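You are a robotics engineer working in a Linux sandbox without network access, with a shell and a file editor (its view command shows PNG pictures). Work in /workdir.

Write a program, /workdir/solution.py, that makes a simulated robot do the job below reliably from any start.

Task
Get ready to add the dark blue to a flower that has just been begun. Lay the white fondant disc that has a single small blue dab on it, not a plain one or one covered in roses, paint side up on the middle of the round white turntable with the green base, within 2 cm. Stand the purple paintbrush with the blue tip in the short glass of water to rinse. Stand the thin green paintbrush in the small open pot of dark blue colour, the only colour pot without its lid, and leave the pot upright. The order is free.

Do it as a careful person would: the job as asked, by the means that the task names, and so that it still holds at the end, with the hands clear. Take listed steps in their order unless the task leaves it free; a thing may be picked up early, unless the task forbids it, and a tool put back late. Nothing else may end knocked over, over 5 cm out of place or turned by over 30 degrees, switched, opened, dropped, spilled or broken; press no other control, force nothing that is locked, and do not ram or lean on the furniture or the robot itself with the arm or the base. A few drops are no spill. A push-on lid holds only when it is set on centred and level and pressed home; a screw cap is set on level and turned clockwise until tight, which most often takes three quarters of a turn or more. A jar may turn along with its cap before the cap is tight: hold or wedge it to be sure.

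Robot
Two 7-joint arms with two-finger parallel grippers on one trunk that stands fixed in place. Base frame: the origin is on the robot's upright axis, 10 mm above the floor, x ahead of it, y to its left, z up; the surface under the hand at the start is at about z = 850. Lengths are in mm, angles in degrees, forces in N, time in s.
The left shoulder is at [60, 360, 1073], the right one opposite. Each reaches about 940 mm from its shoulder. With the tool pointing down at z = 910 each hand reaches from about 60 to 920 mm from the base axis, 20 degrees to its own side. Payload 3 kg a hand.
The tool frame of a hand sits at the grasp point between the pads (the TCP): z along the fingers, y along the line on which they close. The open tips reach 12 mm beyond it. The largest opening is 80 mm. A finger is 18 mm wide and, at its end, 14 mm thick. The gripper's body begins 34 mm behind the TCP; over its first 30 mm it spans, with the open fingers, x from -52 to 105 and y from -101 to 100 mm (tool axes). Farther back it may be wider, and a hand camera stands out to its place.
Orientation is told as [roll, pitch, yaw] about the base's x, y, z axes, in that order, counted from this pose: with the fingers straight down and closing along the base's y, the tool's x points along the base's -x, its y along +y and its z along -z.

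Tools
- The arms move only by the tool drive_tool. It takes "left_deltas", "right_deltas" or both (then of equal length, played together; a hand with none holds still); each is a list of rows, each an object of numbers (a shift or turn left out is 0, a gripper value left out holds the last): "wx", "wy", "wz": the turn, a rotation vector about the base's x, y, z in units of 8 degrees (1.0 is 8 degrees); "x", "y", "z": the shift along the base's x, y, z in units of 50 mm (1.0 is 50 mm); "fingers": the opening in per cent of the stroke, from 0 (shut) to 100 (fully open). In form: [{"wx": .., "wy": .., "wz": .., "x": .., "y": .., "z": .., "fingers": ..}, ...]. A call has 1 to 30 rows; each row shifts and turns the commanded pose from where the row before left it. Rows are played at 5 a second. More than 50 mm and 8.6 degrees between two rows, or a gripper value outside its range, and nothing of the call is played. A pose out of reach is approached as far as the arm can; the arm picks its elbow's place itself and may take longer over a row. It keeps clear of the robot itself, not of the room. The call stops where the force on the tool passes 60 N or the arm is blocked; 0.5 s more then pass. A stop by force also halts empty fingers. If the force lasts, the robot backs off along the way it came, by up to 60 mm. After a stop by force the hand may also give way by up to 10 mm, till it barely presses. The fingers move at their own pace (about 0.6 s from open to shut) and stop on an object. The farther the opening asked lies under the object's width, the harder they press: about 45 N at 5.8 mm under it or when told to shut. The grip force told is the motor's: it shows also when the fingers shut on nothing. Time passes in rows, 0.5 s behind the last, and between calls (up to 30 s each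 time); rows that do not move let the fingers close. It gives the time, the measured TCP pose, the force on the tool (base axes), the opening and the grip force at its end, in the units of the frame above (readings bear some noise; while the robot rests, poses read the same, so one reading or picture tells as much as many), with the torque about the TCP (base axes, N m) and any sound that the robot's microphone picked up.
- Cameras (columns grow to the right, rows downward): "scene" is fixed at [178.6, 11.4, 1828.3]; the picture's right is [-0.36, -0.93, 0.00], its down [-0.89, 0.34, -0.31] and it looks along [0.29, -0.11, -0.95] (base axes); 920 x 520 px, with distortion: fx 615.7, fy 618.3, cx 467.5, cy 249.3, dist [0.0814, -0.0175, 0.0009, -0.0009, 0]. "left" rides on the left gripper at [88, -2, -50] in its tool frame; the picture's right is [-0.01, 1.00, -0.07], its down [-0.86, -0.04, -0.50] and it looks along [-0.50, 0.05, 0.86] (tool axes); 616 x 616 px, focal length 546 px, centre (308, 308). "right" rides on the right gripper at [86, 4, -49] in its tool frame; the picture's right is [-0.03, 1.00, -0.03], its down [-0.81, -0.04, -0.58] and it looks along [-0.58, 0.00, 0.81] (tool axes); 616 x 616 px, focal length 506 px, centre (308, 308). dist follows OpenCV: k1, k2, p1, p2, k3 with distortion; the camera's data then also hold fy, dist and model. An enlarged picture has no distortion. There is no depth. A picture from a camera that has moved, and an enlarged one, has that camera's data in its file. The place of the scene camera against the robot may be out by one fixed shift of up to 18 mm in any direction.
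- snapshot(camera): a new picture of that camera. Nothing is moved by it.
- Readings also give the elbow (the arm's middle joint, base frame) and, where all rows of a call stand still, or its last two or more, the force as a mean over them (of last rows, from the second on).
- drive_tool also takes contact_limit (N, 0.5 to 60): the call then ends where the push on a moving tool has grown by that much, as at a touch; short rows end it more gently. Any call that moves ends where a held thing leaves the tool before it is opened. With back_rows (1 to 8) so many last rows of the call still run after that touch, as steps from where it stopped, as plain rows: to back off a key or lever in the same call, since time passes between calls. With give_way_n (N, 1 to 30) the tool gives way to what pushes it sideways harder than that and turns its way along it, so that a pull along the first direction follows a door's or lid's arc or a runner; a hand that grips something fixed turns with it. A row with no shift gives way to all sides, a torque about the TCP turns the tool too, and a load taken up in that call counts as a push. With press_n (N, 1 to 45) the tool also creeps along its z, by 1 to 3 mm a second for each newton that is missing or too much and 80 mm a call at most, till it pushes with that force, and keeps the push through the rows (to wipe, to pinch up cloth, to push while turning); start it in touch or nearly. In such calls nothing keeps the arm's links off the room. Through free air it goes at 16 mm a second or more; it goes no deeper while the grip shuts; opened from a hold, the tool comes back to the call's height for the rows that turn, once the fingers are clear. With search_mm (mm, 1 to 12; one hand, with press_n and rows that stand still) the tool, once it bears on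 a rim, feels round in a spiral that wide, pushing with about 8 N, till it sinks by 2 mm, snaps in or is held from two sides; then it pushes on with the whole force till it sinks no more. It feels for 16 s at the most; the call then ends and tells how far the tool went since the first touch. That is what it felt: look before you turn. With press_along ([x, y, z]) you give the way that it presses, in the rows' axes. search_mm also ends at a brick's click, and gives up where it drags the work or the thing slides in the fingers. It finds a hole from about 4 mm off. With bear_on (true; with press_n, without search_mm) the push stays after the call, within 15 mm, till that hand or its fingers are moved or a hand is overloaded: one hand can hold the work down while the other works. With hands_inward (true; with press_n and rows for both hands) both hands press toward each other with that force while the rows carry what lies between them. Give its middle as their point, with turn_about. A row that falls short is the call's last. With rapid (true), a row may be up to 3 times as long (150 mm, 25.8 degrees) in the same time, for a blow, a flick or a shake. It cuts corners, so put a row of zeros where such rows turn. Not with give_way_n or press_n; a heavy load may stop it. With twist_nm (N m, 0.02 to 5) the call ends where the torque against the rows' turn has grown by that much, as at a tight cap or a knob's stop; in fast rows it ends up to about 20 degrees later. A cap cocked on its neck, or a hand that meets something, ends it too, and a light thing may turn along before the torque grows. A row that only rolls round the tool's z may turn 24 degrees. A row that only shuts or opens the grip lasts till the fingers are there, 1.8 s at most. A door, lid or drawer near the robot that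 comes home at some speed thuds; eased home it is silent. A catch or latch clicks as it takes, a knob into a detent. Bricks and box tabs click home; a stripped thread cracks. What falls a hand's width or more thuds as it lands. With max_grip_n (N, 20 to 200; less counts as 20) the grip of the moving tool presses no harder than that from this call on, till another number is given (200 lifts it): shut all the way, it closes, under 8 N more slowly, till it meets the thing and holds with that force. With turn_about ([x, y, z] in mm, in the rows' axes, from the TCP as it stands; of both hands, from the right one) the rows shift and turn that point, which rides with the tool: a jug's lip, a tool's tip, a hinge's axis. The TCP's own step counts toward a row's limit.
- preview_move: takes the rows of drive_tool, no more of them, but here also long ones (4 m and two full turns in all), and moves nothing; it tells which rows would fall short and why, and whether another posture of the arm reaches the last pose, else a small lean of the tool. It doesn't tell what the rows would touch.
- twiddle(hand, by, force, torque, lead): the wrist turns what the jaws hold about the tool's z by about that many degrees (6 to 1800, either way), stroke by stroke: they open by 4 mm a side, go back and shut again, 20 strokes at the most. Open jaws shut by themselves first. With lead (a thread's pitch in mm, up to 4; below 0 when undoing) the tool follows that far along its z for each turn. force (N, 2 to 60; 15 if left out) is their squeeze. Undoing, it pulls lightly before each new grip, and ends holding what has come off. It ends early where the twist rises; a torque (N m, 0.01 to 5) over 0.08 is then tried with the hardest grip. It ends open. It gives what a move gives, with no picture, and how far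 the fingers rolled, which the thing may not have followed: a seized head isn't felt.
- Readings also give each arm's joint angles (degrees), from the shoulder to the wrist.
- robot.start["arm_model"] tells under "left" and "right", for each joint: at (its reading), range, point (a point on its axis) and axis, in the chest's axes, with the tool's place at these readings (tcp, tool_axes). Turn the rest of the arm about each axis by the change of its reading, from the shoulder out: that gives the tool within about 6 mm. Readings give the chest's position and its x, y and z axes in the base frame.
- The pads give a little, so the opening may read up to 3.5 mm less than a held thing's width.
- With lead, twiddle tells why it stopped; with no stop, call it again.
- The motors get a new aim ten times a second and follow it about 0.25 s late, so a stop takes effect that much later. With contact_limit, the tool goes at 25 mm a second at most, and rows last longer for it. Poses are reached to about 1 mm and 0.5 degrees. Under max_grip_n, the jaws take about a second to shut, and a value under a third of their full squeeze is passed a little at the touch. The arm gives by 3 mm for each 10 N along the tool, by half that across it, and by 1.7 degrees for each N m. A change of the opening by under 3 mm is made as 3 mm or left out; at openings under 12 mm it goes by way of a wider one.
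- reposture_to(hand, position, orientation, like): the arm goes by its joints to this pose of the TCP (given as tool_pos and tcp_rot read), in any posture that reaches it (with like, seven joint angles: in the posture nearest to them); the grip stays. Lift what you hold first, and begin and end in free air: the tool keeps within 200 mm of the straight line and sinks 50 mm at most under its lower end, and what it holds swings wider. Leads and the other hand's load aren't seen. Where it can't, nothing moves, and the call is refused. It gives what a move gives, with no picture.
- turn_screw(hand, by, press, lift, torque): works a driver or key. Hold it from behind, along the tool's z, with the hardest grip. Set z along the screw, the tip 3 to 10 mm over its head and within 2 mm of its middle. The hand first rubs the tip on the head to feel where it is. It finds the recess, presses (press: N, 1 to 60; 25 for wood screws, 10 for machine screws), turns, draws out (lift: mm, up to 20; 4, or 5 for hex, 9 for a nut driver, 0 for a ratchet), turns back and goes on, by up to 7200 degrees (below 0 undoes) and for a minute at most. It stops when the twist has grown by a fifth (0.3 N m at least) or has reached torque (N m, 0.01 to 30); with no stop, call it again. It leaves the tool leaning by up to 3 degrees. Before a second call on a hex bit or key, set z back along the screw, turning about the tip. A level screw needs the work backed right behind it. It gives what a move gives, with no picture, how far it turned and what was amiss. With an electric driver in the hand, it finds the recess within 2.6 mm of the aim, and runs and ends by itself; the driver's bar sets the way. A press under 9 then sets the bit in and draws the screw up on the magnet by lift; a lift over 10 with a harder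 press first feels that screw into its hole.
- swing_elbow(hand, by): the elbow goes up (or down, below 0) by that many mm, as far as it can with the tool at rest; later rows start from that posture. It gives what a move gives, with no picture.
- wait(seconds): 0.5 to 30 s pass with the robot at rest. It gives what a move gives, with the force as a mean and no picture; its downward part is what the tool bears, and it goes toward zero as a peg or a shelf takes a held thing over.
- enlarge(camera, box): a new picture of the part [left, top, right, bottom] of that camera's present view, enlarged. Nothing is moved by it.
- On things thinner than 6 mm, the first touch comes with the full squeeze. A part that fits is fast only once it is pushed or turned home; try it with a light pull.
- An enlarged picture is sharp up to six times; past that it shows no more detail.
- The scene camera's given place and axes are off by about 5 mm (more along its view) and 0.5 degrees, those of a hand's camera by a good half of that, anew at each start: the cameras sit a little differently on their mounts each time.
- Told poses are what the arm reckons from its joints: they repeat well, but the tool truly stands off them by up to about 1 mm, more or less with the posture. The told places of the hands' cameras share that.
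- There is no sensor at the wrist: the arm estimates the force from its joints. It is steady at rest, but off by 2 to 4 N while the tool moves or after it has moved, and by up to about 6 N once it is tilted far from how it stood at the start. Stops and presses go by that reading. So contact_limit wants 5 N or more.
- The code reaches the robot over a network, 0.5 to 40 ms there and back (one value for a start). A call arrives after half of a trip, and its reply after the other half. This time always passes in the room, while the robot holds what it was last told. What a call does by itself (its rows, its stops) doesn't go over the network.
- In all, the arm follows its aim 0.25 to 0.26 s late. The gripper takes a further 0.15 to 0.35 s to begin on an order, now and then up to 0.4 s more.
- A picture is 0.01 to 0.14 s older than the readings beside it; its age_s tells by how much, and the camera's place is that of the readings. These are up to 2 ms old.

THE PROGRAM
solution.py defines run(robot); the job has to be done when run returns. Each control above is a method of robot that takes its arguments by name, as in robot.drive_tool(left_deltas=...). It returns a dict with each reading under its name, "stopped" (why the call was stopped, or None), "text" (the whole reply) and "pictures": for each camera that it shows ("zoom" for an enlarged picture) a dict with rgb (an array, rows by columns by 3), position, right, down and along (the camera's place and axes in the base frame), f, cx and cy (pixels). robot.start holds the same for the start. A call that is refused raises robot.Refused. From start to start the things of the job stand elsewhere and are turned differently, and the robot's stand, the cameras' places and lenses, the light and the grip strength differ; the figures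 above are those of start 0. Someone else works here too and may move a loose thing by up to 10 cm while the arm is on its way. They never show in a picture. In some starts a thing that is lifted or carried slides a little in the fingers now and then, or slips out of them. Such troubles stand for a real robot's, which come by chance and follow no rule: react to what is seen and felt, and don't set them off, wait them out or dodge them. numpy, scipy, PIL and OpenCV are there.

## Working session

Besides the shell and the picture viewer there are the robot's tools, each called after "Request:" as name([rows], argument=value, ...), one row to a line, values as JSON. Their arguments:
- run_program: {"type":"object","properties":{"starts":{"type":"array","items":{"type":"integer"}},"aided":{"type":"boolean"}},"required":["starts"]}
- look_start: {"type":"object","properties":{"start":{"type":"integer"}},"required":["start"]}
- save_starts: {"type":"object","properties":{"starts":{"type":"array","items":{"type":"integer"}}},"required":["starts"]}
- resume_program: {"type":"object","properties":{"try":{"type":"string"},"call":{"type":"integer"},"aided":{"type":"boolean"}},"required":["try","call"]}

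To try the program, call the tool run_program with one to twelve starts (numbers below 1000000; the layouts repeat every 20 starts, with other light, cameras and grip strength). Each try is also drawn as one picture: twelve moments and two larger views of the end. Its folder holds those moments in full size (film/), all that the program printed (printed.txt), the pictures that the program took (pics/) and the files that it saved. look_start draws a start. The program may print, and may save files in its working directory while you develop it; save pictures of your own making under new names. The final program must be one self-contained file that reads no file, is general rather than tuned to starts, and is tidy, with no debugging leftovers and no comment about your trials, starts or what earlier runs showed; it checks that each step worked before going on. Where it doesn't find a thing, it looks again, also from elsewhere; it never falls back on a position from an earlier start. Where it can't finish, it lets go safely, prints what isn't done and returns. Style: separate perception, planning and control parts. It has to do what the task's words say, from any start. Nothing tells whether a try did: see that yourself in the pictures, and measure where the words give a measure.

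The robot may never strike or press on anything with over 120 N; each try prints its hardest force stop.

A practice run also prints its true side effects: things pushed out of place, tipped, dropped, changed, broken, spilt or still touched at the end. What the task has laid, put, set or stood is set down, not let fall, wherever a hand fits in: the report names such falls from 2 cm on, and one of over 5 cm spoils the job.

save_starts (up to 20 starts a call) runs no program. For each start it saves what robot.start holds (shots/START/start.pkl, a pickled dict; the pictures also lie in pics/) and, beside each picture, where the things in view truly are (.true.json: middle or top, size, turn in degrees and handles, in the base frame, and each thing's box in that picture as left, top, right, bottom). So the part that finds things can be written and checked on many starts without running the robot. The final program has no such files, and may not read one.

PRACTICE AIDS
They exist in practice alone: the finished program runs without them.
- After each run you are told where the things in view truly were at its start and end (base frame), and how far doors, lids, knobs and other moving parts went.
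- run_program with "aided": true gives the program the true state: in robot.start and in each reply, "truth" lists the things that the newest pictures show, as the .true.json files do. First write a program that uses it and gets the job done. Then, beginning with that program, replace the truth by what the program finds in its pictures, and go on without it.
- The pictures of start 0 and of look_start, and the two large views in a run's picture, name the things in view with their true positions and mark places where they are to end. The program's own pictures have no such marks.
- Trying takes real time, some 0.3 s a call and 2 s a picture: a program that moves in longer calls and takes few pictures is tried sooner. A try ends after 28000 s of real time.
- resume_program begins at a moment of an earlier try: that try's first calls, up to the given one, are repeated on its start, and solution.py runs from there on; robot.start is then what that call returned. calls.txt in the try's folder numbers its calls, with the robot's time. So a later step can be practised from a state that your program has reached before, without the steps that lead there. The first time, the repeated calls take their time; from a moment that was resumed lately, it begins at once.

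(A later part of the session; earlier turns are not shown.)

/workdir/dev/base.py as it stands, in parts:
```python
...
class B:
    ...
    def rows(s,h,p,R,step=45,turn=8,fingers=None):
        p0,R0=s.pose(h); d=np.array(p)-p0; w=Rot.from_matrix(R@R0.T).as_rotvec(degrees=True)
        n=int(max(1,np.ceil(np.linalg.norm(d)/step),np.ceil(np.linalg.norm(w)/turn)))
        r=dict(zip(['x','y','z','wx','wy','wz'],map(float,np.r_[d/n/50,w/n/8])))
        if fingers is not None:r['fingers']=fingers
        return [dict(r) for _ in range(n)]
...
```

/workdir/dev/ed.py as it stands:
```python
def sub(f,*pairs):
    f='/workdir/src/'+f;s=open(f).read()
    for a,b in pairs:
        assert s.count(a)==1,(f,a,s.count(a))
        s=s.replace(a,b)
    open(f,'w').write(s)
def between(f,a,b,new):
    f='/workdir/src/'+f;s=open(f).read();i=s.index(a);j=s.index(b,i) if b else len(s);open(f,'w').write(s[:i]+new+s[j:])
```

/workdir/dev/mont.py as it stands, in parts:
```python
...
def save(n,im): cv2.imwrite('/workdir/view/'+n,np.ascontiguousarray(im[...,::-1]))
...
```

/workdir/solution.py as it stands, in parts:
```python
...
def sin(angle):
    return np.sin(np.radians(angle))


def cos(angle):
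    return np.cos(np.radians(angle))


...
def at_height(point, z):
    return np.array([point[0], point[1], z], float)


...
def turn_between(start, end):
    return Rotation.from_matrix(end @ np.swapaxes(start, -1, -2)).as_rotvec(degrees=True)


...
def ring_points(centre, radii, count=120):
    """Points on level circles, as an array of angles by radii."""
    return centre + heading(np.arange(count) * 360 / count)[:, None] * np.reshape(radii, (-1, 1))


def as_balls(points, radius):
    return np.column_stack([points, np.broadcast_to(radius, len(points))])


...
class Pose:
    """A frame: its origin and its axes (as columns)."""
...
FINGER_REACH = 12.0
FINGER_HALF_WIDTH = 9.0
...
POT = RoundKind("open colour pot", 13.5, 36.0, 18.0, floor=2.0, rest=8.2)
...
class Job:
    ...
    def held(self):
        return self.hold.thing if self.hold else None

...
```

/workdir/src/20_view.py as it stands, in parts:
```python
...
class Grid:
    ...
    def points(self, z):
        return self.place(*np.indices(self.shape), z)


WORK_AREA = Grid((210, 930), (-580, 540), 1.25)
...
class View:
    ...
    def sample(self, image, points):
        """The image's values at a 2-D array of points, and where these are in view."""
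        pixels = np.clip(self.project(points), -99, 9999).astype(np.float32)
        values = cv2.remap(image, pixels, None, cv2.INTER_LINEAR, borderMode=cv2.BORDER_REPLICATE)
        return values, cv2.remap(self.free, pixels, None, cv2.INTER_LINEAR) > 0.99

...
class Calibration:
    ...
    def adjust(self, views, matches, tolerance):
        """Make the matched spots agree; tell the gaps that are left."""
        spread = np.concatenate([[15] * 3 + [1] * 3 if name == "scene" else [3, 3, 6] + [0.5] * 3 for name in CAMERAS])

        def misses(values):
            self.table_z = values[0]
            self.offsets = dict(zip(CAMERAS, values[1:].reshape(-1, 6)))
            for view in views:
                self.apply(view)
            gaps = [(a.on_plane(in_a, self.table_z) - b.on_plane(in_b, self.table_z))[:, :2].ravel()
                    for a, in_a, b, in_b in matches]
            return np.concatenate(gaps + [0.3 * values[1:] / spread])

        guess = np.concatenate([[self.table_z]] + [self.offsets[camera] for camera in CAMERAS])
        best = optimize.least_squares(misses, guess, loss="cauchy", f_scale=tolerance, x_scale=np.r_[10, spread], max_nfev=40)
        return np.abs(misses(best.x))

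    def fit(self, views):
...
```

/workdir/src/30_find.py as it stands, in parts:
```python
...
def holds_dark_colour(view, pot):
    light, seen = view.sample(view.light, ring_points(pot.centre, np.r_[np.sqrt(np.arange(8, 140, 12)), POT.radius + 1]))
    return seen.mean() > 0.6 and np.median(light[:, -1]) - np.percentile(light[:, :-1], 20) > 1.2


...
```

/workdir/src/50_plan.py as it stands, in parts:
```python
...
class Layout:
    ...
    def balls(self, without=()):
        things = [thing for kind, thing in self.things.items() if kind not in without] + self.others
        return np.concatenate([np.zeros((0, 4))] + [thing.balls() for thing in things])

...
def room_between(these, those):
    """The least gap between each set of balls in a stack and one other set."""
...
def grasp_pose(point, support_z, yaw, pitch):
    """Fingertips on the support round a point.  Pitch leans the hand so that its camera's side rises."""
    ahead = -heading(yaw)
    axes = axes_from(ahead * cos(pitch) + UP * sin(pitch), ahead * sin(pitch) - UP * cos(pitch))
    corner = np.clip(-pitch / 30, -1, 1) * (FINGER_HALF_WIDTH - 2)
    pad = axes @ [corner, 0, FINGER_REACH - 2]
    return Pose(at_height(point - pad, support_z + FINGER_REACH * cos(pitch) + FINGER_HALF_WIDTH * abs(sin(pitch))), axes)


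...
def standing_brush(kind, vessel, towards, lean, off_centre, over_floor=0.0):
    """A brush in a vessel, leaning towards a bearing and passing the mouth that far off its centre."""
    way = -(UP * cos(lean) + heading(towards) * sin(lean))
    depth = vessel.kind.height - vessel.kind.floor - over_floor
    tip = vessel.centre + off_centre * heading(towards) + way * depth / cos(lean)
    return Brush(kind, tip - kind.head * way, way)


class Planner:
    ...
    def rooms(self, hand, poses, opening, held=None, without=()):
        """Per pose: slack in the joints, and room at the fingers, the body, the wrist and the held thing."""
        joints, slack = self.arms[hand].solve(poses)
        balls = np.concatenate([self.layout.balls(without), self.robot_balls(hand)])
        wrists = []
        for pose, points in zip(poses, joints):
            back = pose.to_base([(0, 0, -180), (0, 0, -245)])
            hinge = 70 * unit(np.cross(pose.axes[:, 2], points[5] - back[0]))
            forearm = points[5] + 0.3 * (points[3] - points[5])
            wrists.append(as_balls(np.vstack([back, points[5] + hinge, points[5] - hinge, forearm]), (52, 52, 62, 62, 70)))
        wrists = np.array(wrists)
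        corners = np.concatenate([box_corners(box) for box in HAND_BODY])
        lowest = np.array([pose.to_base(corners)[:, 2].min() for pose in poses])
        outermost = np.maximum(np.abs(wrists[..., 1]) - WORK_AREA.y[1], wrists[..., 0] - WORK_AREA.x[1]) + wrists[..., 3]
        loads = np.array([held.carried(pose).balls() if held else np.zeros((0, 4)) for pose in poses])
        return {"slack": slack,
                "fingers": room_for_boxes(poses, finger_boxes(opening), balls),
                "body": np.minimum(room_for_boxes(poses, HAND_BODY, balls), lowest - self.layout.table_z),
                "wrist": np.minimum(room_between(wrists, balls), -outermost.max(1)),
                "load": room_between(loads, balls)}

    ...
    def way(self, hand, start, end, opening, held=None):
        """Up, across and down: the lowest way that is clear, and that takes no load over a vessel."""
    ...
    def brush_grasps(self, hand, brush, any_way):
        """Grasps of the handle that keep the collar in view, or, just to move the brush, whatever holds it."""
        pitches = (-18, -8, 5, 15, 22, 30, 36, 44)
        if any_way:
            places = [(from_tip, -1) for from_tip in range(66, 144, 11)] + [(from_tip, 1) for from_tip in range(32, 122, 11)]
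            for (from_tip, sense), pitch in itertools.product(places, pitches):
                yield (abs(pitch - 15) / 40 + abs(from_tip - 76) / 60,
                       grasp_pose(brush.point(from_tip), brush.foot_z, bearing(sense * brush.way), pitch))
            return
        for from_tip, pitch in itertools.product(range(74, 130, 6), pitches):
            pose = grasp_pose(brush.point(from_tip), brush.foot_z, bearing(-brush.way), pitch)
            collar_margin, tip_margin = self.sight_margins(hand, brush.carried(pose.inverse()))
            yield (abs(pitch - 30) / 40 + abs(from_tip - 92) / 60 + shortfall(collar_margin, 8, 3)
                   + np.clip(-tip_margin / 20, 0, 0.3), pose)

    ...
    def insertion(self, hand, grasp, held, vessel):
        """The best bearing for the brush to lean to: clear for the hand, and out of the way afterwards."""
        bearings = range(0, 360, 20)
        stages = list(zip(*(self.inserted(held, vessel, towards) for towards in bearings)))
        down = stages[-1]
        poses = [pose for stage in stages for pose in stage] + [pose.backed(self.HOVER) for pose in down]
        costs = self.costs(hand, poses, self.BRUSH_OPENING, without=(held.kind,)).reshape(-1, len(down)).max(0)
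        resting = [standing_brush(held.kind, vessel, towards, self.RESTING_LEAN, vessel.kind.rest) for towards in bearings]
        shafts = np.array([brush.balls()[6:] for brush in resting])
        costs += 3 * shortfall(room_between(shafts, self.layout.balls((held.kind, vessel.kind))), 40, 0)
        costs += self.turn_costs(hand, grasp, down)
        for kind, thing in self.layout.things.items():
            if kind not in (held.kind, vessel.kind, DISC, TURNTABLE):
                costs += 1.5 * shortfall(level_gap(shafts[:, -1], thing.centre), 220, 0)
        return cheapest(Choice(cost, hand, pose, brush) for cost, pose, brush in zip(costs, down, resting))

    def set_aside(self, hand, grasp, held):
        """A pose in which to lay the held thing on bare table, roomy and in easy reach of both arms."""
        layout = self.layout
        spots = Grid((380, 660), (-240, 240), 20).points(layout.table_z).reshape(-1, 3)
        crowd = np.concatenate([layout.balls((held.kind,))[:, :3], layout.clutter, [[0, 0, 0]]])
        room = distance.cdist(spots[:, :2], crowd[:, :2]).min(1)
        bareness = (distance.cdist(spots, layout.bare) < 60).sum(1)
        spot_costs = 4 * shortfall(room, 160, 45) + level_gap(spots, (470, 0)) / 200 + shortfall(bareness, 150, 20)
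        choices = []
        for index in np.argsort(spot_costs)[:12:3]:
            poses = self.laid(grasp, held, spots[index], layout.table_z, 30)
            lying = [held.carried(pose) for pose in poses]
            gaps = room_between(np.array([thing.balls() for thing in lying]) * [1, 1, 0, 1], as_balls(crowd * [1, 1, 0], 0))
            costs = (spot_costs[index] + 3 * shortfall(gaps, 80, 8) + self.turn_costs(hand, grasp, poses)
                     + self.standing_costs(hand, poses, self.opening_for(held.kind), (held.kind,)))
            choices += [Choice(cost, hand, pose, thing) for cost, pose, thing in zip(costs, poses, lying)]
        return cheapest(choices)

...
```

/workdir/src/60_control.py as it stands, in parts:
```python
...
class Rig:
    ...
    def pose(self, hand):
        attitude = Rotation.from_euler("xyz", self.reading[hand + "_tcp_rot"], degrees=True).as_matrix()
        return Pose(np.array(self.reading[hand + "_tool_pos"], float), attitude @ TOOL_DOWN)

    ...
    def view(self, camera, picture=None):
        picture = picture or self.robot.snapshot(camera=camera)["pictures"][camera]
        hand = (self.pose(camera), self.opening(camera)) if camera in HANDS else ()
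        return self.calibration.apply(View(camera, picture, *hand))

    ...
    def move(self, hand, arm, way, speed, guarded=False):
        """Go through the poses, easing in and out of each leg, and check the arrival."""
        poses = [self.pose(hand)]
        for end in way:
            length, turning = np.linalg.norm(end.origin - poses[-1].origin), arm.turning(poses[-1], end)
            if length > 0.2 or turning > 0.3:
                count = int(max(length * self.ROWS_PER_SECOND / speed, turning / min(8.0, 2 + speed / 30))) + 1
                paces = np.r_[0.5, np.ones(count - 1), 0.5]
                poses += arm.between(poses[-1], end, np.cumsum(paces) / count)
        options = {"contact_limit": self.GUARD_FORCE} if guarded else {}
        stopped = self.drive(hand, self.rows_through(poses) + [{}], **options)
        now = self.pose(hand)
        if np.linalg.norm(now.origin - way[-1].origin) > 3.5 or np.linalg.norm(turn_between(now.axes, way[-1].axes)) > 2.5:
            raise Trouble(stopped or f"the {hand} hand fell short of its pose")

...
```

```bash
cd /workdir/dev && python - <<'E'
from ed import *
sub('20_view.py',('''        best = optimize.least_squares(misses, guess, loss="cauchy", f_scale=tolerance, x_scale=np.r_[10, spread], max_nfev=40)
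''','''        best = optimize.least_squares(misses, guess, loss="cauchy", f_scale=tolerance,
                                      x_scale=np.r_[10, spread], max_nfev=40)
'''))
sub('30_find.py',('''    light, seen = view.sample(view.light, ring_points(pot.centre, np.r_[np.sqrt(np.arange(8, 140, 12)), POT.radius + 1]))
''','''    """Whether the pot's mouth is much darker than its rim."""
    mouth, rim = np.sqrt(np.arange(8, 140, 12)), POT.radius + 1
    light, seen = view.sample(view.light, ring_points(pot.centre, np.r_[mouth, rim]))
'''))
sub('50_plan.py',('''    return Pose(at_height(point - pad, support_z + FINGER_REACH * cos(pitch) + FINGER_HALF_WIDTH * abs(sin(pitch))), axes)
''','''    over_support = FINGER_REACH * cos(pitch) + FINGER_HALF_WIDTH * abs(sin(pitch))
    return Pose(at_height(point - pad, support_z + over_support), axes)
'''),('''            wrists.append(as_balls(np.vstack([back, points[5] + hinge, points[5] - hinge, forearm]), (52, 52, 62, 62, 70)))
''','''            centres = np.vstack([back, points[5] + hinge, points[5] - hinge, forearm])
            wrists.append(as_balls(centres, (52, 52, 62, 62, 70)))
'''),('''        outermost = np.maximum(np.abs(wrists[..., 1]) - WORK_AREA.y[1], wrists[..., 0] - WORK_AREA.x[1]) + wrists[..., 3]
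''','''        inside = np.minimum(WORK_AREA.y[1] - np.abs(wrists[..., 1]), WORK_AREA.x[1] - wrists[..., 0]) - wrists[..., 3]
'''),('-outermost.max(1)','inside.min(1)'),
('''            places = [(from_tip, -1) for from_tip in range(66, 144, 11)] + [(from_tip, 1) for from_tip in range(32, 122, 11)]
''','''            places = [(from_tip, -1) for from_tip in range(66, 144, 11)]
            places += [(from_tip, 1) for from_tip in range(32, 122, 11)]
'''),('''        resting = [standing_brush(held.kind, vessel, towards, self.RESTING_LEAN, vessel.kind.rest) for towards in bearings]
''','''        resting = [standing_brush(held.kind, vessel, towards, self.RESTING_LEAN, vessel.kind.rest)
                   for towards in bearings]
'''),('''            gaps = room_between(np.array([thing.balls() for thing in lying]) * [1, 1, 0, 1], as_balls(crowd * [1, 1, 0], 0))
''','''            footprints = np.array([thing.balls() for thing in lying]) * [1, 1, 0, 1]
            gaps = room_between(footprints, as_balls(crowd * [1, 1, 0], 0))
'''))
sub('60_control.py',('''        now = self.pose(hand)
        if np.linalg.norm(now.origin - way[-1].origin) > 3.5 or np.linalg.norm(turn_between(now.axes, way[-1].axes)) > 2.5:
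''','''        now, end = self.pose(hand), way[-1]
        if np.linalg.norm(now.origin - end.origin) > 3.5 or np.linalg.norm(turn_between(now.axes, end.axes)) > 2.5:
'''))
E
cd /workdir; sh dev/build.sh; awk 'length>120' solution.py | wc -l; cp solution.py dev/final_v1.py
```

```text
1788 solution.py
0
```

Request:
run_program(starts=[100,101,102,103,104,105,106,107,108,109])

```text
start 100: the program ran to its end; ended at 228 s after 129 calls; force stops 0; side effects: none; picture: runs/028_start100/film.png
truly, at the start (base frame, mm): part-painted topper middle [546.0, 40.0, 853.0], turned 44.0 degrees; turntable top top [472.0, -321.0, 900.0], turned -90.0 degrees; purple paintbrush middle [664.0, -121.0, 854.0], turned -57.0 degrees; water glass middle [481.0, -58.0, 890.0], turned -179.0 degrees; green liner brush middle [474.0, 205.0, 854.0], turned -90.0 degrees; gel colour pot middle [404.0, -39.0, 868.0], turned 111.0 degrees; turntable plate middle [472.0, -321.0, 895.0], turned to 0.0 degrees (shut 0.0, open 360.0); fondant lump middle [628.0, 318.0, 861.0]; paint palette middle [724.0, 86.0, 858.0], turned -69.0 degrees; cocktail stick middle [751.0, 287.0, 855.0], turned -23.0 degrees; fondant rolling pin middle [670.0, 412.0, 863.0], turned -87.0 degrees; cocktail stick middle [763.0, 282.0, 855.0], turned -23.0 degrees; orange wash brush middle [638.0, -424.0, 854.0], turned 179.0 degrees; stick dish middle [769.0, 280.0, 855.0], turned -113.0 degrees; cocktail stick middle [774.0, 277.0, 855.0], turned -24.0 degrees; cocktail stick middle [787.0, 272.0, 855.0], turned -22.0 degrees
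truly, at the end (base frame, mm): part-painted topper middle [471.0, -322.0, 903.0], turned 14.0 degrees; turntable top top [472.0, -321.0, 900.0], turned -90.0 degrees; purple paintbrush middle [498.0, -64.0, 920.0], turned 166.0 degrees; water glass middle [481.0, -58.0, 890.0], turned -179.0 degrees; green liner brush middle [393.0, -62.0, 915.0], turned 58.0 degrees; gel colour pot middle [405.0, -38.0, 868.0], turned 111.0 degrees; turntable plate middle [472.0, -321.0, 895.0], turned to 0.2 degrees (shut 0.0, open 360.0); icing turntable middle [472.0, -321.0, 869.0], turned -90.0 degrees
truly, parts that move: turntable plate turns from 0 (shut) to 360 (open) degrees: 0 at the start, 0 to 0.2 on the way, 0.2 at the end
Done: dabbed disc to turntable
Done: purple brush to water glass
Done: green brush to open colour pot

start 101: the program ran to its end; ended at 230 s after 131 calls; force stops 0; side effects: none; picture: runs/028_start101/film.png
truly, at the start (base frame, mm): part-painted topper middle [529.0, 24.0, 854.0], turned 60.0 degrees; turntable top top [450.0, -329.0, 902.0], turned -91.0 degrees; purple paintbrush middle [643.0, -129.0, 856.0], turned -57.0 degrees; water glass middle [393.0, -102.0, 892.0], turned 155.0 degrees; green liner brush middle [456.0, 197.0, 856.0], turned -91.0 degrees; gel colour pot middle [374.0, 17.0, 870.0], turned 155.0 degrees; turntable plate middle [450.0, -329.0, 896.0], turned to -0.0 degrees (shut 0.0, open 360.0); paint palette middle [712.0, 80.0, 859.0], turned -120.0 degrees; cocktail stick middle [720.0, 262.0, 857.0], turned 10.0 degrees; orange wash brush middle [615.0, -432.0, 856.0], turned 178.0 degrees; cocktail stick middle [733.0, 264.0, 857.0], turned 11.0 degrees; fondant lump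 middle [611.0, 310.0, 863.0]; stick dish middle [739.0, 266.0, 856.0], turned -80.0 degrees; cocktail stick middle [745.0, 267.0, 857.0], turned 10.0 degrees; cocktail stick middle [759.0, 269.0, 857.0], turned 12.0 degrees; pink dusting brush middle [621.0, -478.0, 856.0], turned 174.0 degrees
truly, at the end (base frame, mm): part-painted topper middle [451.0, -329.0, 904.0], turned 60.0 degrees; turntable top top [450.0, -329.0, 902.0], turned -91.0 degrees; purple paintbrush middle [410.0, -109.0, 921.0], turned 165.0 degrees; water glass middle [393.0, -102.0, 892.0], turned 155.0 degrees; green liner brush middle [356.0, 33.0, 916.0], turned -44.0 degrees; gel colour pot middle [376.0, 15.0, 870.0], turned 154.0 degrees; turntable plate middle [450.0, -329.0, 896.0], turned to -0.1 degrees (shut 0.0, open 360.0); icing turntable middle [450.0, -329.0, 871.0], turned -91.0 degrees
truly, parts that move: turntable plate turns from 0 (shut) to 360 (open) degrees: -0 at the start, -0.2 to -0 on the way, -0.1 at the end
Done: dabbed disc to turntable
Done: purple brush to water glass
Done: green brush to open colour pot

start 102: the program ran to its end; ended at 304 s after 171 calls; force stops 0; side effects: none; picture: runs/028_start102/film.png
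truly, at the start (base frame, mm): part-painted topper middle [540.0, -24.0, 855.0], turned 171.0 degrees; turntable top top [496.0, -275.0, 902.0], turned -92.0 degrees; purple paintbrush middle [695.0, -81.0, 856.0], turned -59.0 degrees; water glass middle [657.0, -221.0, 892.0], turned 50.0 degrees; green liner brush middle [517.0, 251.0, 856.0], turned -92.0 degrees; gel colour pot middle [580.0, 76.0, 870.0], turned -126.0 degrees; turntable plate middle [496.0, -275.0, 897.0], turned to 0.0 degrees (shut 0.0, open 360.0); paint palette middle [770.0, 130.0, 860.0], turned -44.0 degrees; cocktail stick middle [758.0, 306.0, 857.0], turned -34.0 degrees; cocktail stick middle [769.0, 298.0, 857.0], turned -34.0 degrees; cocktail stick middle [779.0, 291.0, 857.0], turned -35.0 degrees; stick dish middle [774.0, 295.0, 857.0], turned -124.0 degrees; cocktail stick middle [791.0, 283.0, 857.0], turned -33.0 degrees; fondant lump middle [675.0, 359.0, 863.0]; plain topper middle [729.0, -40.0, 855.0], turned -90.0 degrees; orange wash brush middle [659.0, -383.0, 856.0], turned 177.0 degrees
truly, at the end (base frame, mm): part-painted topper middle [496.0, -275.0, 905.0], turned 153.0 degrees; turntable top top [496.0, -275.0, 902.0], turned -93.0 degrees; purple paintbrush middle [671.0, -233.0, 922.0], turned 140.0 degrees; water glass middle [657.0, -221.0, 892.0], turned 50.0 degrees; green liner brush middle [564.0, 53.0, 917.0], turned 74.0 degrees; gel colour pot middle [580.0, 77.0, 870.0], turned -125.0 degrees; turntable plate middle [496.0, -275.0, 897.0], turned to -0.5 degrees (shut 0.0, open 360.0); icing turntable middle [496.0, -275.0, 871.0], turned -92.0 degrees
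truly, parts that move: turntable plate turns from 0 (shut) to 360 (open) degrees: 0 at the start, -0.6 to 0 on the way, -0.5 at the end
dabbed disc: the fingers did not close on the disc
Done: dabbed disc to turntable
Done: purple brush to water glass
Done: green brush to open colour pot

start 103: the program ran to its end; ended at 225 s after 128 calls; force stops 0; side effects: none; picture: runs/028_start103/film.png
truly, at the start (base frame, mm): part-painted topper middle [606.0, 120.0, 857.0], turned -2.0 degrees; turntable top top [490.0, -297.0, 905.0], turned -89.0 degrees; purple paintbrush middle [678.0, -92.0, 859.0], turned -56.0 degrees; water glass middle [371.0, -92.0, 895.0], turned 62.0 degrees; green liner brush middle [481.0, 229.0, 859.0], turned -89.0 degrees; gel colour pot middle [384.0, -211.0, 873.0], turned 71.0 degrees; turntable plate middle [490.0, -297.0, 899.0], turned to -0.0 degrees (shut 0.0, open 360.0); orange wash brush middle [658.0, -395.0, 859.0], turned 180.0 degrees; pink dusting brush middle [665.0, -441.0, 859.0], turned 176.0 degrees; fondant lump middle [633.0, 346.0, 866.0]; paint palette middle [747.0, 122.0, 862.0], turned -76.0 degrees; gold dust pan middle [792.0, -192.0, 861.0], turned -33.0 degrees; purple lid middle [859.0, -226.0, 889.0], turned -78.0 degrees; red lid middle [881.0, -283.0, 889.0], turned -99.0 degrees; cocktail stick middle [732.0, 322.0, 860.0], turned -4.0 degrees; gel colour pot middle [859.0, -226.0, 873.0], turned -78.0 degrees
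truly, at the end (base frame, mm): part-painted topper middle [491.0, -298.0, 907.0], turned -3.0 degrees; turntable top top [490.0, -297.0, 905.0], turned -90.0 degrees; purple paintbrush middle [362.0, -76.0, 924.0], turned -56.0 degrees; water glass middle [371.0, -92.0, 895.0], turned 62.0 degrees; green liner brush middle [363.0, -226.0, 919.0], turned 42.0 degrees; gel colour pot middle [385.0, -209.0, 873.0], turned 74.0 degrees; turntable plate middle [490.0, -297.0, 899.0], turned to -1.1 degrees (shut 0.0, open 360.0); icing turntable middle [490.0, -297.0, 874.0], turned -89.0 degrees
truly, parts that move: turntable plate turns from 0 (shut) to 360 (open) degrees: -0 at the start, -1.1 to -0 on the way, -1.1 at the end
Done: dabbed disc to turntable
Done: purple brush to water glass
Done: green brush to open colour pot

start 104: the program ran to its end; ended at 227 s after 132 calls; force stops 0; side effects: none; picture: runs/028_start104/film.png
truly, at the start (base frame, mm): part-painted topper middle [498.0, 109.0, 866.0], turned 74.0 degrees; turntable top top [501.0, -292.0, 914.0], turned -85.0 degrees; purple paintbrush middle [675.0, -75.0, 868.0], turned -52.0 degrees; water glass middle [495.0, -101.0, 904.0], turned -20.0 degrees; green liner brush middle [458.0, 232.0, 868.0], turned -85.0 degrees; gel colour pot middle [323.0, 181.0, 882.0], turned 59.0 degrees; turntable plate middle [501.0, -292.0, 909.0], turned to -0.0 degrees (shut 0.0, open 360.0); fondant lump middle [602.0, 359.0, 875.0]; paint palette middle [735.0, 147.0, 871.0], turned -71.0 degrees; cocktail stick middle [732.0, 317.0, 869.0], turned 6.0 degrees; plain topper middle [709.0, -42.0, 866.0], turned -74.0 degrees; fondant rolling pin middle [634.0, 461.0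, 877.0], turned 98.0 degrees; cocktail stick middle [745.0, 319.0, 869.0], turned 6.0 degrees; stick dish middle [751.0, 319.0, 868.0], turned -84.0 degrees; orange wash brush middle [676.0, -379.0, 868.0], turned -176.0 degrees; cocktail stick middle [758.0, 320.0, 869.0], turned 5.0 degrees
truly, at the end (base frame, mm): part-painted topper middle [504.0, -292.0, 916.0], turned 74.0 degrees; turntable top top [501.0, -292.0, 914.0], turned -85.0 degrees; purple paintbrush middle [513.0, -107.0, 934.0], turned 149.0 degrees; water glass middle [495.0, -101.0, 904.0], turned -20.0 degrees; green liner brush middle [297.0, 188.0, 929.0], turned -26.0 degrees; gel colour pot middle [324.0, 180.0, 882.0], turned 56.0 degrees; turntable plate middle [501.0, -292.0, 909.0], turned to -0.1 degrees (shut 0.0, open 360.0); icing turntable middle [501.0, -292.0, 883.0], turned -85.0 degrees
truly, parts that move: turntable plate turns from 0 (shut) to 360 (open) degrees: -0 at the start, -0.1 to -0 on the way, -0.1 at the end
Done: dabbed disc to turntable
Done: purple brush to water glass
Done: green brush to open colour pot

start 105: the program ran to its end; ended at 228 s after 130 calls; force stops 0; side effects: none; picture: runs/028_start105/film.png
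truly, at the start (base frame, mm): part-painted topper middle [590.0, 62.0, 864.0], turned 27.0 degrees; turntable top top [530.0, -270.0, 912.0], turned -91.0 degrees; purple paintbrush middle [723.0, -71.0, 866.0], turned -57.0 degrees; water glass middle [555.0, -141.0, 902.0], turned -53.0 degrees; green liner brush middle [535.0, 256.0, 866.0], turned -91.0 degrees; gel colour pot middle [382.0, 248.0, 880.0], turned 131.0 degrees; turntable plate middle [530.0, -270.0, 907.0], turned to 0.0 degrees (shut 0.0, open 360.0); fondant lump middle [690.0, 369.0, 873.0]; paint palette middle [790.0, 122.0, 869.0], turned -35.0 degrees; orange wash brush middle [696.0, -373.0, 866.0], turned 178.0 degrees; fondant rolling pin middle [732.0, 467.0, 874.0], turned 92.0 degrees; pink dusting brush middle [701.0, -419.0, 866.0], turned 174.0 degrees; cocktail stick middle [829.0, 360.0, 867.0], turned -38.0 degrees; gold dust pan middle [786.0, -215.0, 869.0], turned -69.0 degrees; cocktail stick middle [840.0, 352.0, 867.0], turned -37.0 degrees; stick dish middle [845.0, 348.0, 867.0], turned -128.0 degrees
truly, at the end (base frame, mm): part-painted topper middle [532.0, -269.0, 914.0], turned 57.0 degrees; turntable top top [531.0, -271.0, 912.0], turned -90.0 degrees; purple paintbrush middle [568.0, -153.0, 932.0], turned 141.0 degrees; water glass middle [555.0, -141.0, 902.0], turned -53.0 degrees; green liner brush middle [357.0, 249.0, 927.0], turned 5.0 degrees; gel colour pot middle [385.0, 248.0, 880.0], turned 131.0 degrees; turntable plate middle [531.0, -271.0, 907.0], turned to 0.4 degrees (shut 0.0, open 360.0); icing turntable middle [531.0, -271.0, 881.0], turned -91.0 degrees
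truly, parts that move: turntable plate turns from 0 (shut) to 360 (open) degrees: 0 at the start, 0 to 0.4 on the way, 0.4 at the end
Done: dabbed disc to turntable
Done: purple brush to water glass
Done: green brush to open colour pot

start 106: the program ran to its end; ended at 222 s after 127 calls; force stops 0; side effects: none; picture: runs/028_start106/film.png
truly, at the start (base frame, mm): part-painted topper middle [511.0, 113.0, 870.0], turned 110.0 degrees; turntable top top [564.0, -229.0, 917.0], turned -85.0 degrees; purple paintbrush middle [735.0, -11.0, 871.0], turned -51.0 degrees; water glass middle [610.0, -42.0, 907.0], turned 35.0 degrees; green liner brush middle [515.0, 295.0, 871.0], turned -85.0 degrees; gel colour pot middle [618.0, 273.0, 885.0], turned -152.0 degrees; turntable plate middle [564.0, -229.0, 912.0], turned to -0.0 degrees (shut 0.0, open 360.0); icing turntable middle [564.0, -229.0, 886.0], turned -85.0 degrees; orange wash brush middle [739.0, -314.0, 871.0], turned -176.0 degrees; fondant lump middle [657.0, 423.0, 879.0]; pink dusting brush middle [749.0, -359.0, 871.0], turned -180.0 degrees
truly, at the end (base frame, mm): part-painted topper middle [565.0, -230.0, 920.0], turned 110.0 degrees; turntable top top [564.0, -229.0, 917.0], turned -85.0 degrees; purple paintbrush middle [600.0, -26.0, 937.0], turned -59.0 degrees; water glass middle [610.0, -42.0, 907.0], turned 35.0 degrees; green liner brush middle [623.0, 247.0, 928.0], turned 103.0 degrees; gel colour pot middle [618.0, 274.0, 885.0], turned -153.0 degrees; turntable plate middle [564.0, -229.0, 912.0], turned to -0.0 degrees (shut 0.0, open 360.0)
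truly, parts that move: turntable plate turns from 0 (shut) to 360 (open) degrees: -0 at the start, -0 to -0 on the way, -0 at the end
Done: dabbed disc to turntable
Done: purple brush to water glass
Done: green brush to open colour pot

start 107: the program ran to its end; ended at 248 s after 140 calls; force stops 0; side effects: none; picture: runs/028_start107/film.png
truly, at the start (base frame, mm): part-painted topper middle [498.0, 47.0, 863.0], turned 6.0 degrees; turntable top top [464.0, -348.0, 911.0], turned -93.0 degrees; purple paintbrush middle [664.0, -155.0, 865.0], turned -59.0 degrees; water glass middle [630.0, -362.0, 901.0], turned -179.0 degrees; green liner brush middle [488.0, 178.0, 865.0], turned -93.0 degrees; gel colour pot middle [482.0, -51.0, 879.0], turned 157.0 degrees; turntable plate middle [464.0, -348.0, 906.0], turned to -0.0 degrees (shut 0.0, open 360.0); orange wash brush middle [626.0, -456.0, 865.0], turned 176.0 degrees; pink dusting brush middle [630.0, -502.0, 865.0], turned 172.0 degrees; gold dust pan middle [728.0, -322.0, 867.0], turned -77.0 degrees; fondant lump middle [647.0, 285.0, 872.0]; cupcake middle [669.0, -689.0, 892.0]; paint palette middle [741.0, 57.0, 868.0], turned -85.0 degrees; red lid middle [856.0, -358.0, 895.0], turned -102.0 degrees; purple lid middle [837.0, -299.0, 895.0], turned -81.0 degrees; cake board middle [622.0, -735.0, 863.0], turned -90.0 degrees
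truly, at the end (base frame, mm): part-painted topper middle [462.0, -345.0, 913.0], turned -11.0 degrees; turntable top top [464.0, -348.0, 911.0], turned -93.0 degrees; purple paintbrush middle [639.0, -378.0, 931.0], turned 117.0 degrees; water glass middle [630.0, -362.0, 901.0], turned -179.0 degrees; green liner brush middle [479.0, -77.0, 926.0], turned 79.0 degrees; gel colour pot middle [483.0, -49.0, 879.0], turned 155.0 degrees; turntable plate middle [464.0, -348.0, 906.0], turned to -0.1 degrees (shut 0.0, open 360.0); icing turntable middle [464.0, -348.0, 880.0], turned -93.0 degrees
truly, parts that move: turntable plate turns from 0 (shut) to 360 (open) degrees: -0 at the start, -0.1 to -0 on the way, -0.1 at the end
dabbed disc: the dabbed disc is not under the hand
Done: dabbed disc to turntable
Done: purple brush to water glass
Done: green brush to open colour pot

start 108: the program ran to its end; ended at 230 s after 128 calls; force stops 0; side effects: none; picture: runs/028_start108/film.png
truly, at the start (base frame, mm): part-painted topper middle [558.0, -5.0, 854.0], turned -5.0 degrees; turntable top top [493.0, -314.0, 902.0], turned -93.0 degrees; purple paintbrush middle [694.0, -123.0, 856.0], turned -60.0 degrees; water glass middle [429.0, -78.0, 892.0], turned 5.0 degrees; green liner brush middle [521.0, 212.0, 856.0], turned -93.0 degrees; gel colour pot middle [365.0, -166.0, 870.0], turned 76.0 degrees; turntable plate middle [493.0, -314.0, 896.0], turned to -0.0 degrees (shut 0.0, open 360.0); orange wash brush middle [654.0, -424.0, 856.0], turned 176.0 degrees; paint palette middle [773.0, 67.0, 859.0], turned -100.0 degrees; pink dusting brush middle [657.0, -470.0, 856.0], turned 172.0 degrees; gold dust pan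 middle [783.0, -309.0, 858.0], turned -51.0 degrees; plain topper middle [735.0, -94.0, 854.0], turned -63.0 degrees; fondant lump middle [680.0, 318.0, 863.0]
truly, at the end (base frame, mm): part-painted topper middle [493.0, -311.0, 904.0], turned -5.0 degrees; turntable top top [493.0, -314.0, 902.0], turned -93.0 degrees; purple paintbrush middle [446.0, -85.0, 921.0], turned 159.0 degrees; water glass middle [429.0, -78.0, 892.0], turned 5.0 degrees; green liner brush middle [338.0, -168.0, 916.0], turned -4.0 degrees; gel colour pot middle [366.0, -166.0, 870.0], turned 75.0 degrees; turntable plate middle [493.0, -314.0, 896.0], turned to 0.0 degrees (shut 0.0, open 360.0); icing turntable middle [493.0, -314.0, 871.0], turned -93.0 degrees
truly, parts that move: turntable plate turns from 0 (shut) to 360 (open) degrees: -0 at the start, -0 to -0 on the way, 0 at the end
Done: dabbed disc to turntable
Done: purple brush to water glass
Done: green brush to open colour pot

start 109: the program ran to its end; ended at 227 s after 128 calls; force stops 0; side effects: none; picture: runs/028_start109/film.png
truly, at the start (base frame, mm): part-painted topper middle [625.0, 20.0, 872.0], turned -83.0 degrees; turntable top top [443.0, -280.0, 919.0], turned -92.0 degrees; purple paintbrush middle [641.0, -86.0, 873.0], turned -59.0 degrees; water glass middle [517.0, -44.0, 909.0], turned -23.0 degrees; green liner brush middle [461.0, 245.0, 873.0], turned -92.0 degrees; gel colour pot middle [300.0, -136.0, 887.0], turned 62.0 degrees; turntable plate middle [443.0, -280.0, 914.0], turned to -0.0 degrees (shut 0.0, open 360.0); icing turntable middle [443.0, -280.0, 888.0], turned -92.0 degrees; paint palette middle [713.0, 122.0, 877.0], turned -58.0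 degrees; fondant lump middle [619.0, 354.0, 880.0]; cocktail stick middle [718.0, 293.0, 874.0], turned 22.0 degrees; cocktail stick middle [732.0, 298.0, 874.0], turned 22.0 degrees; stick dish middle [739.0, 301.0, 874.0], turned -68.0 degrees; cocktail stick middle [745.0, 303.0, 874.0], turned 21.0 degrees; plain topper middle [679.0, -55.0, 872.0], turned -140.0 degrees; orange wash brush middle [606.0, -387.0, 873.0], turned 177.0 degrees
truly, at the end (base frame, mm): part-painted topper middle [445.0, -278.0, 922.0], turned -83.0 degrees; turntable top top [443.0, -280.0, 919.0], turned -92.0 degrees; purple paintbrush middle [534.0, -51.0, 939.0], turned 164.0 degrees; water glass middle [517.0, -44.0, 909.0], turned -23.0 degrees; green liner brush middle [287.0, -159.0, 933.0], turned 61.0 degrees; gel colour pot middle [301.0, -135.0, 887.0], turned 61.0 degrees; turntable plate middle [443.0, -280.0, 914.0], turned to -0.0 degrees (shut 0.0, open 360.0); icing turntable middle [443.0, -280.0, 888.0], turned -92.0 degrees
truly, parts that move: turntable plate turns from 0 (shut) to 360 (open) degrees: -0 at the start, -0.1 to -0 on the way, -0 at the end
Done: dabbed disc to turntable
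Done: purple brush to water glass
Done: green brush to open colour pot
```

```bash
cd /workdir; ls runs/028_start102 runs/028_start102/film; ls runs/028_start102/pics | grep png | tr '\n' ' '; sed -n 28,75p runs/028_start102/calls.txt | cut -c1-170
```

```text
runs/028_start102:
calls.txt
film
film.png
pics
printed.txt
solution.py

runs/028_start102/film:
00_0s.png
01_20s.png
02_40s.png
03_72s.png
04_88s.png
05_110s.png
06_123s.png
07_153s.png
08_189s.png
09_227s.png
10_270s.png
11_304s.png
000_left.png 000_right.png 000_scene.png 005_left.png 008_left.png 010_left.png 013_left.png 016_right.png 019_right.png 021_right.png 024_right.png 026_scene.png 029_right.png 033_right.png 035_right.png 040_right.png 056_right.png 060_right.png 062_right.png 067_right.png 073_right.png 075_right.png 084_right.png 088_left.png 092_left.png 094_left.png 099_left.png 102_left.png 105_left.png 106_left.png 109_left.png 111_left.png 112_left.png 114_left.png 115_left.png 117_left.png 122_left.png 124_left.png 128_right.png 132_right.png 134_right.png 138_right.png 152_right.png 157_right.png 159_right.png 163_right.png 166_right.png 170_right.png 171_right.png 173_right.png 175_right.png 176_right.png 179_right.png 180_right.png 182_right.png 186_right.png 189_right.png 191_right.png 193_right.png 195_right.png 197_right.png 200_right.png 28 67.0 s snapshot
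29 69.2 s drive_tool
30 71.8 s drive_tool
31 72.5 s drive_tool
32 72.5 s snapshot
33 73.5 s drive_tool
34 74.2 s drive_tool
35 75.1 s drive_tool
36 76.9 s drive_tool
37 77.6 s drive_tool
38 78.7 s drive_tool
39 79.8 s drive_tool
40 80.6 s drive_tool
41 81.7 s drive_tool
42 82.4 s drive_tool
43 85.1 s drive_tool
44 87.8 s drive_tool
45 87.8 s snapshot
46 89.4 s drive_tool
47 93.9 s drive_tool
48 93.9 s snapshot
49 96.5 s drive_tool
50 96.5 s snapshot
51 98.6 s drive_tool
52 101.5 s drive_tool
53 102.2 s drive_tool
54 102.2 s snapshot
55 103.3 s drive_tool
56 104.0 s drive_tool
57 105.8 s drive_tool
58 109.7 s drive_tool
59 109.7 s snapshot
60 111.3 s drive_tool
61 111.3 s snapshot
62 113.4 s drive_tool
63 116.5 s drive_tool
64 117.2 s drive_tool
65 118.2 s drive_tool
66 120.5 s drive_tool
67 123.1 s drive_tool
68 123.1 s snapshot
69 135.1 s drive_tool
70 137.9 s drive_tool
71 137.9 s snapshot
72 139.7 s drive_tool
73 145.1 s drive_tool
74 145.1 s snapshot
75 147.8 s drive_tool
```

View /workdir/runs/028_start102/film.png

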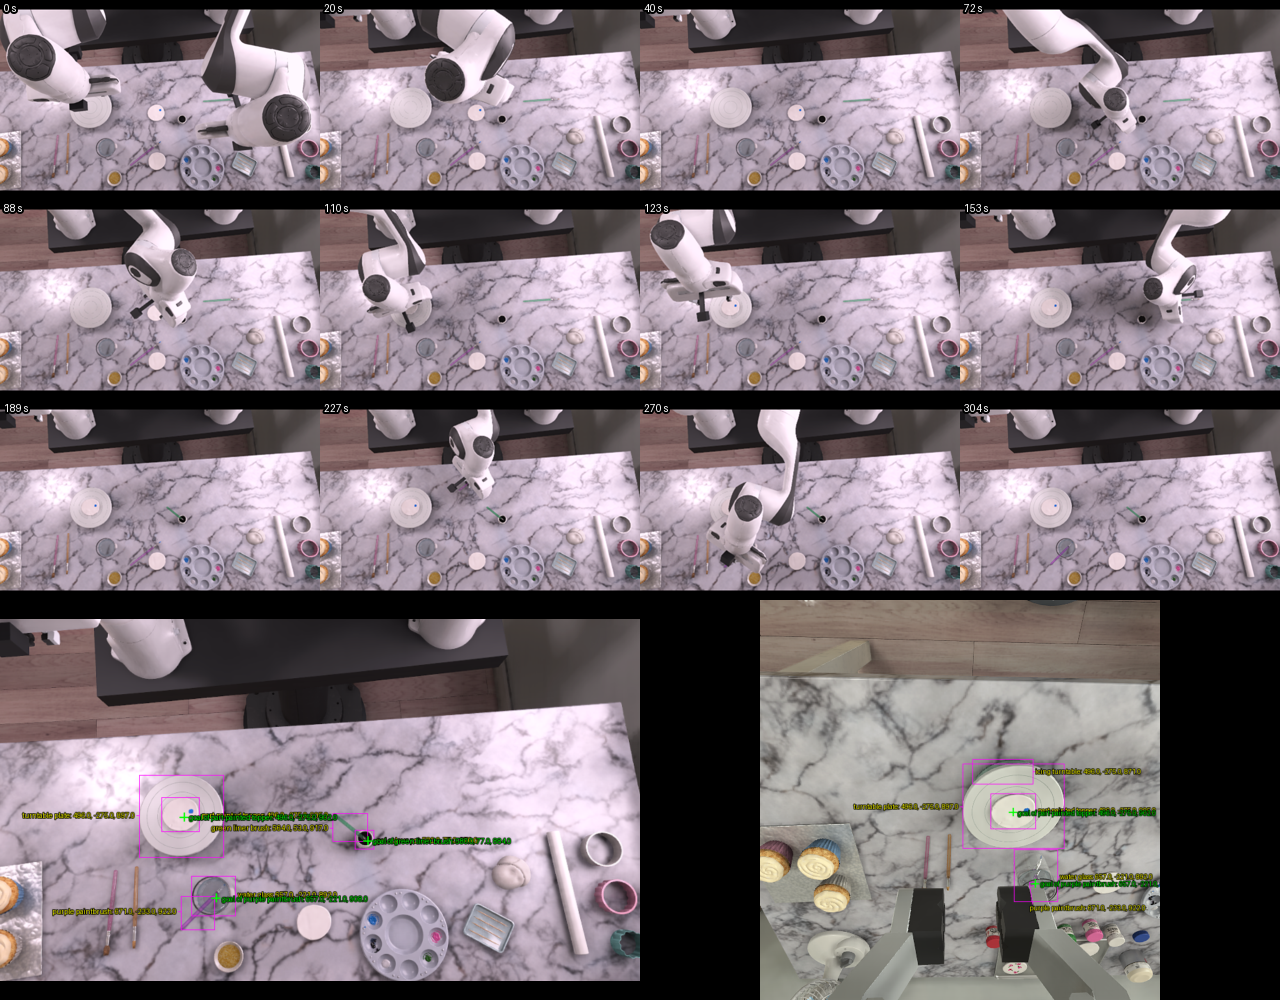

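```bash
cd /workdir/dev; cat > ends.py <<'E'
import sys,glob,json,numpy as np
from PIL import Image,ImageDraw
ds=sorted(sum((glob.glob(f'/workdir/runs/{a}*') for a in sys.argv[1:]),[]))
W=190;rows=[]
for d in ds:
    ps=sorted(glob.glob(d+'/pics/*.png'))[-5:]
    ims=[Image.open(p).convert('RGB').crop((88,88,528,528)).resize((W,W),Image.LANCZOS) for p in (ps[0],ps[2],ps[4])]
    r=Image.new('RGB',(3*W+6,W+4))
    for i,m in enumerate(ims):r.paste(m,(i*W,0))
    ImageDraw.Draw(r).text((3,3),d.split('start')[1],fill=(255,0,0));rows.append(r)
n=(len(rows)+1)//2;o=Image.new('RGB',(2*(3*W+6),n*(W+4)))
for i,r in enumerate(rows):o.paste(r,((i%2)*(3*W+6),(i//2)*(W+4)))
o.save('/workdir/view/ends.png')
E
python ends.py 028; python - <<'E'
from PIL import Image
o=Image.new('RGB',(1200,400))
for i,n in enumerate(('029','056','193')):
    o.paste(Image.open(f'/workdir/runs/028_start102/pics/{n}_right.png').crop((208,208,408,408)).resize((400,400),Image.LANCZOS),(400*i,0))
o.save('/workdir/view/a.png')
E
```

```text
(no output)
```

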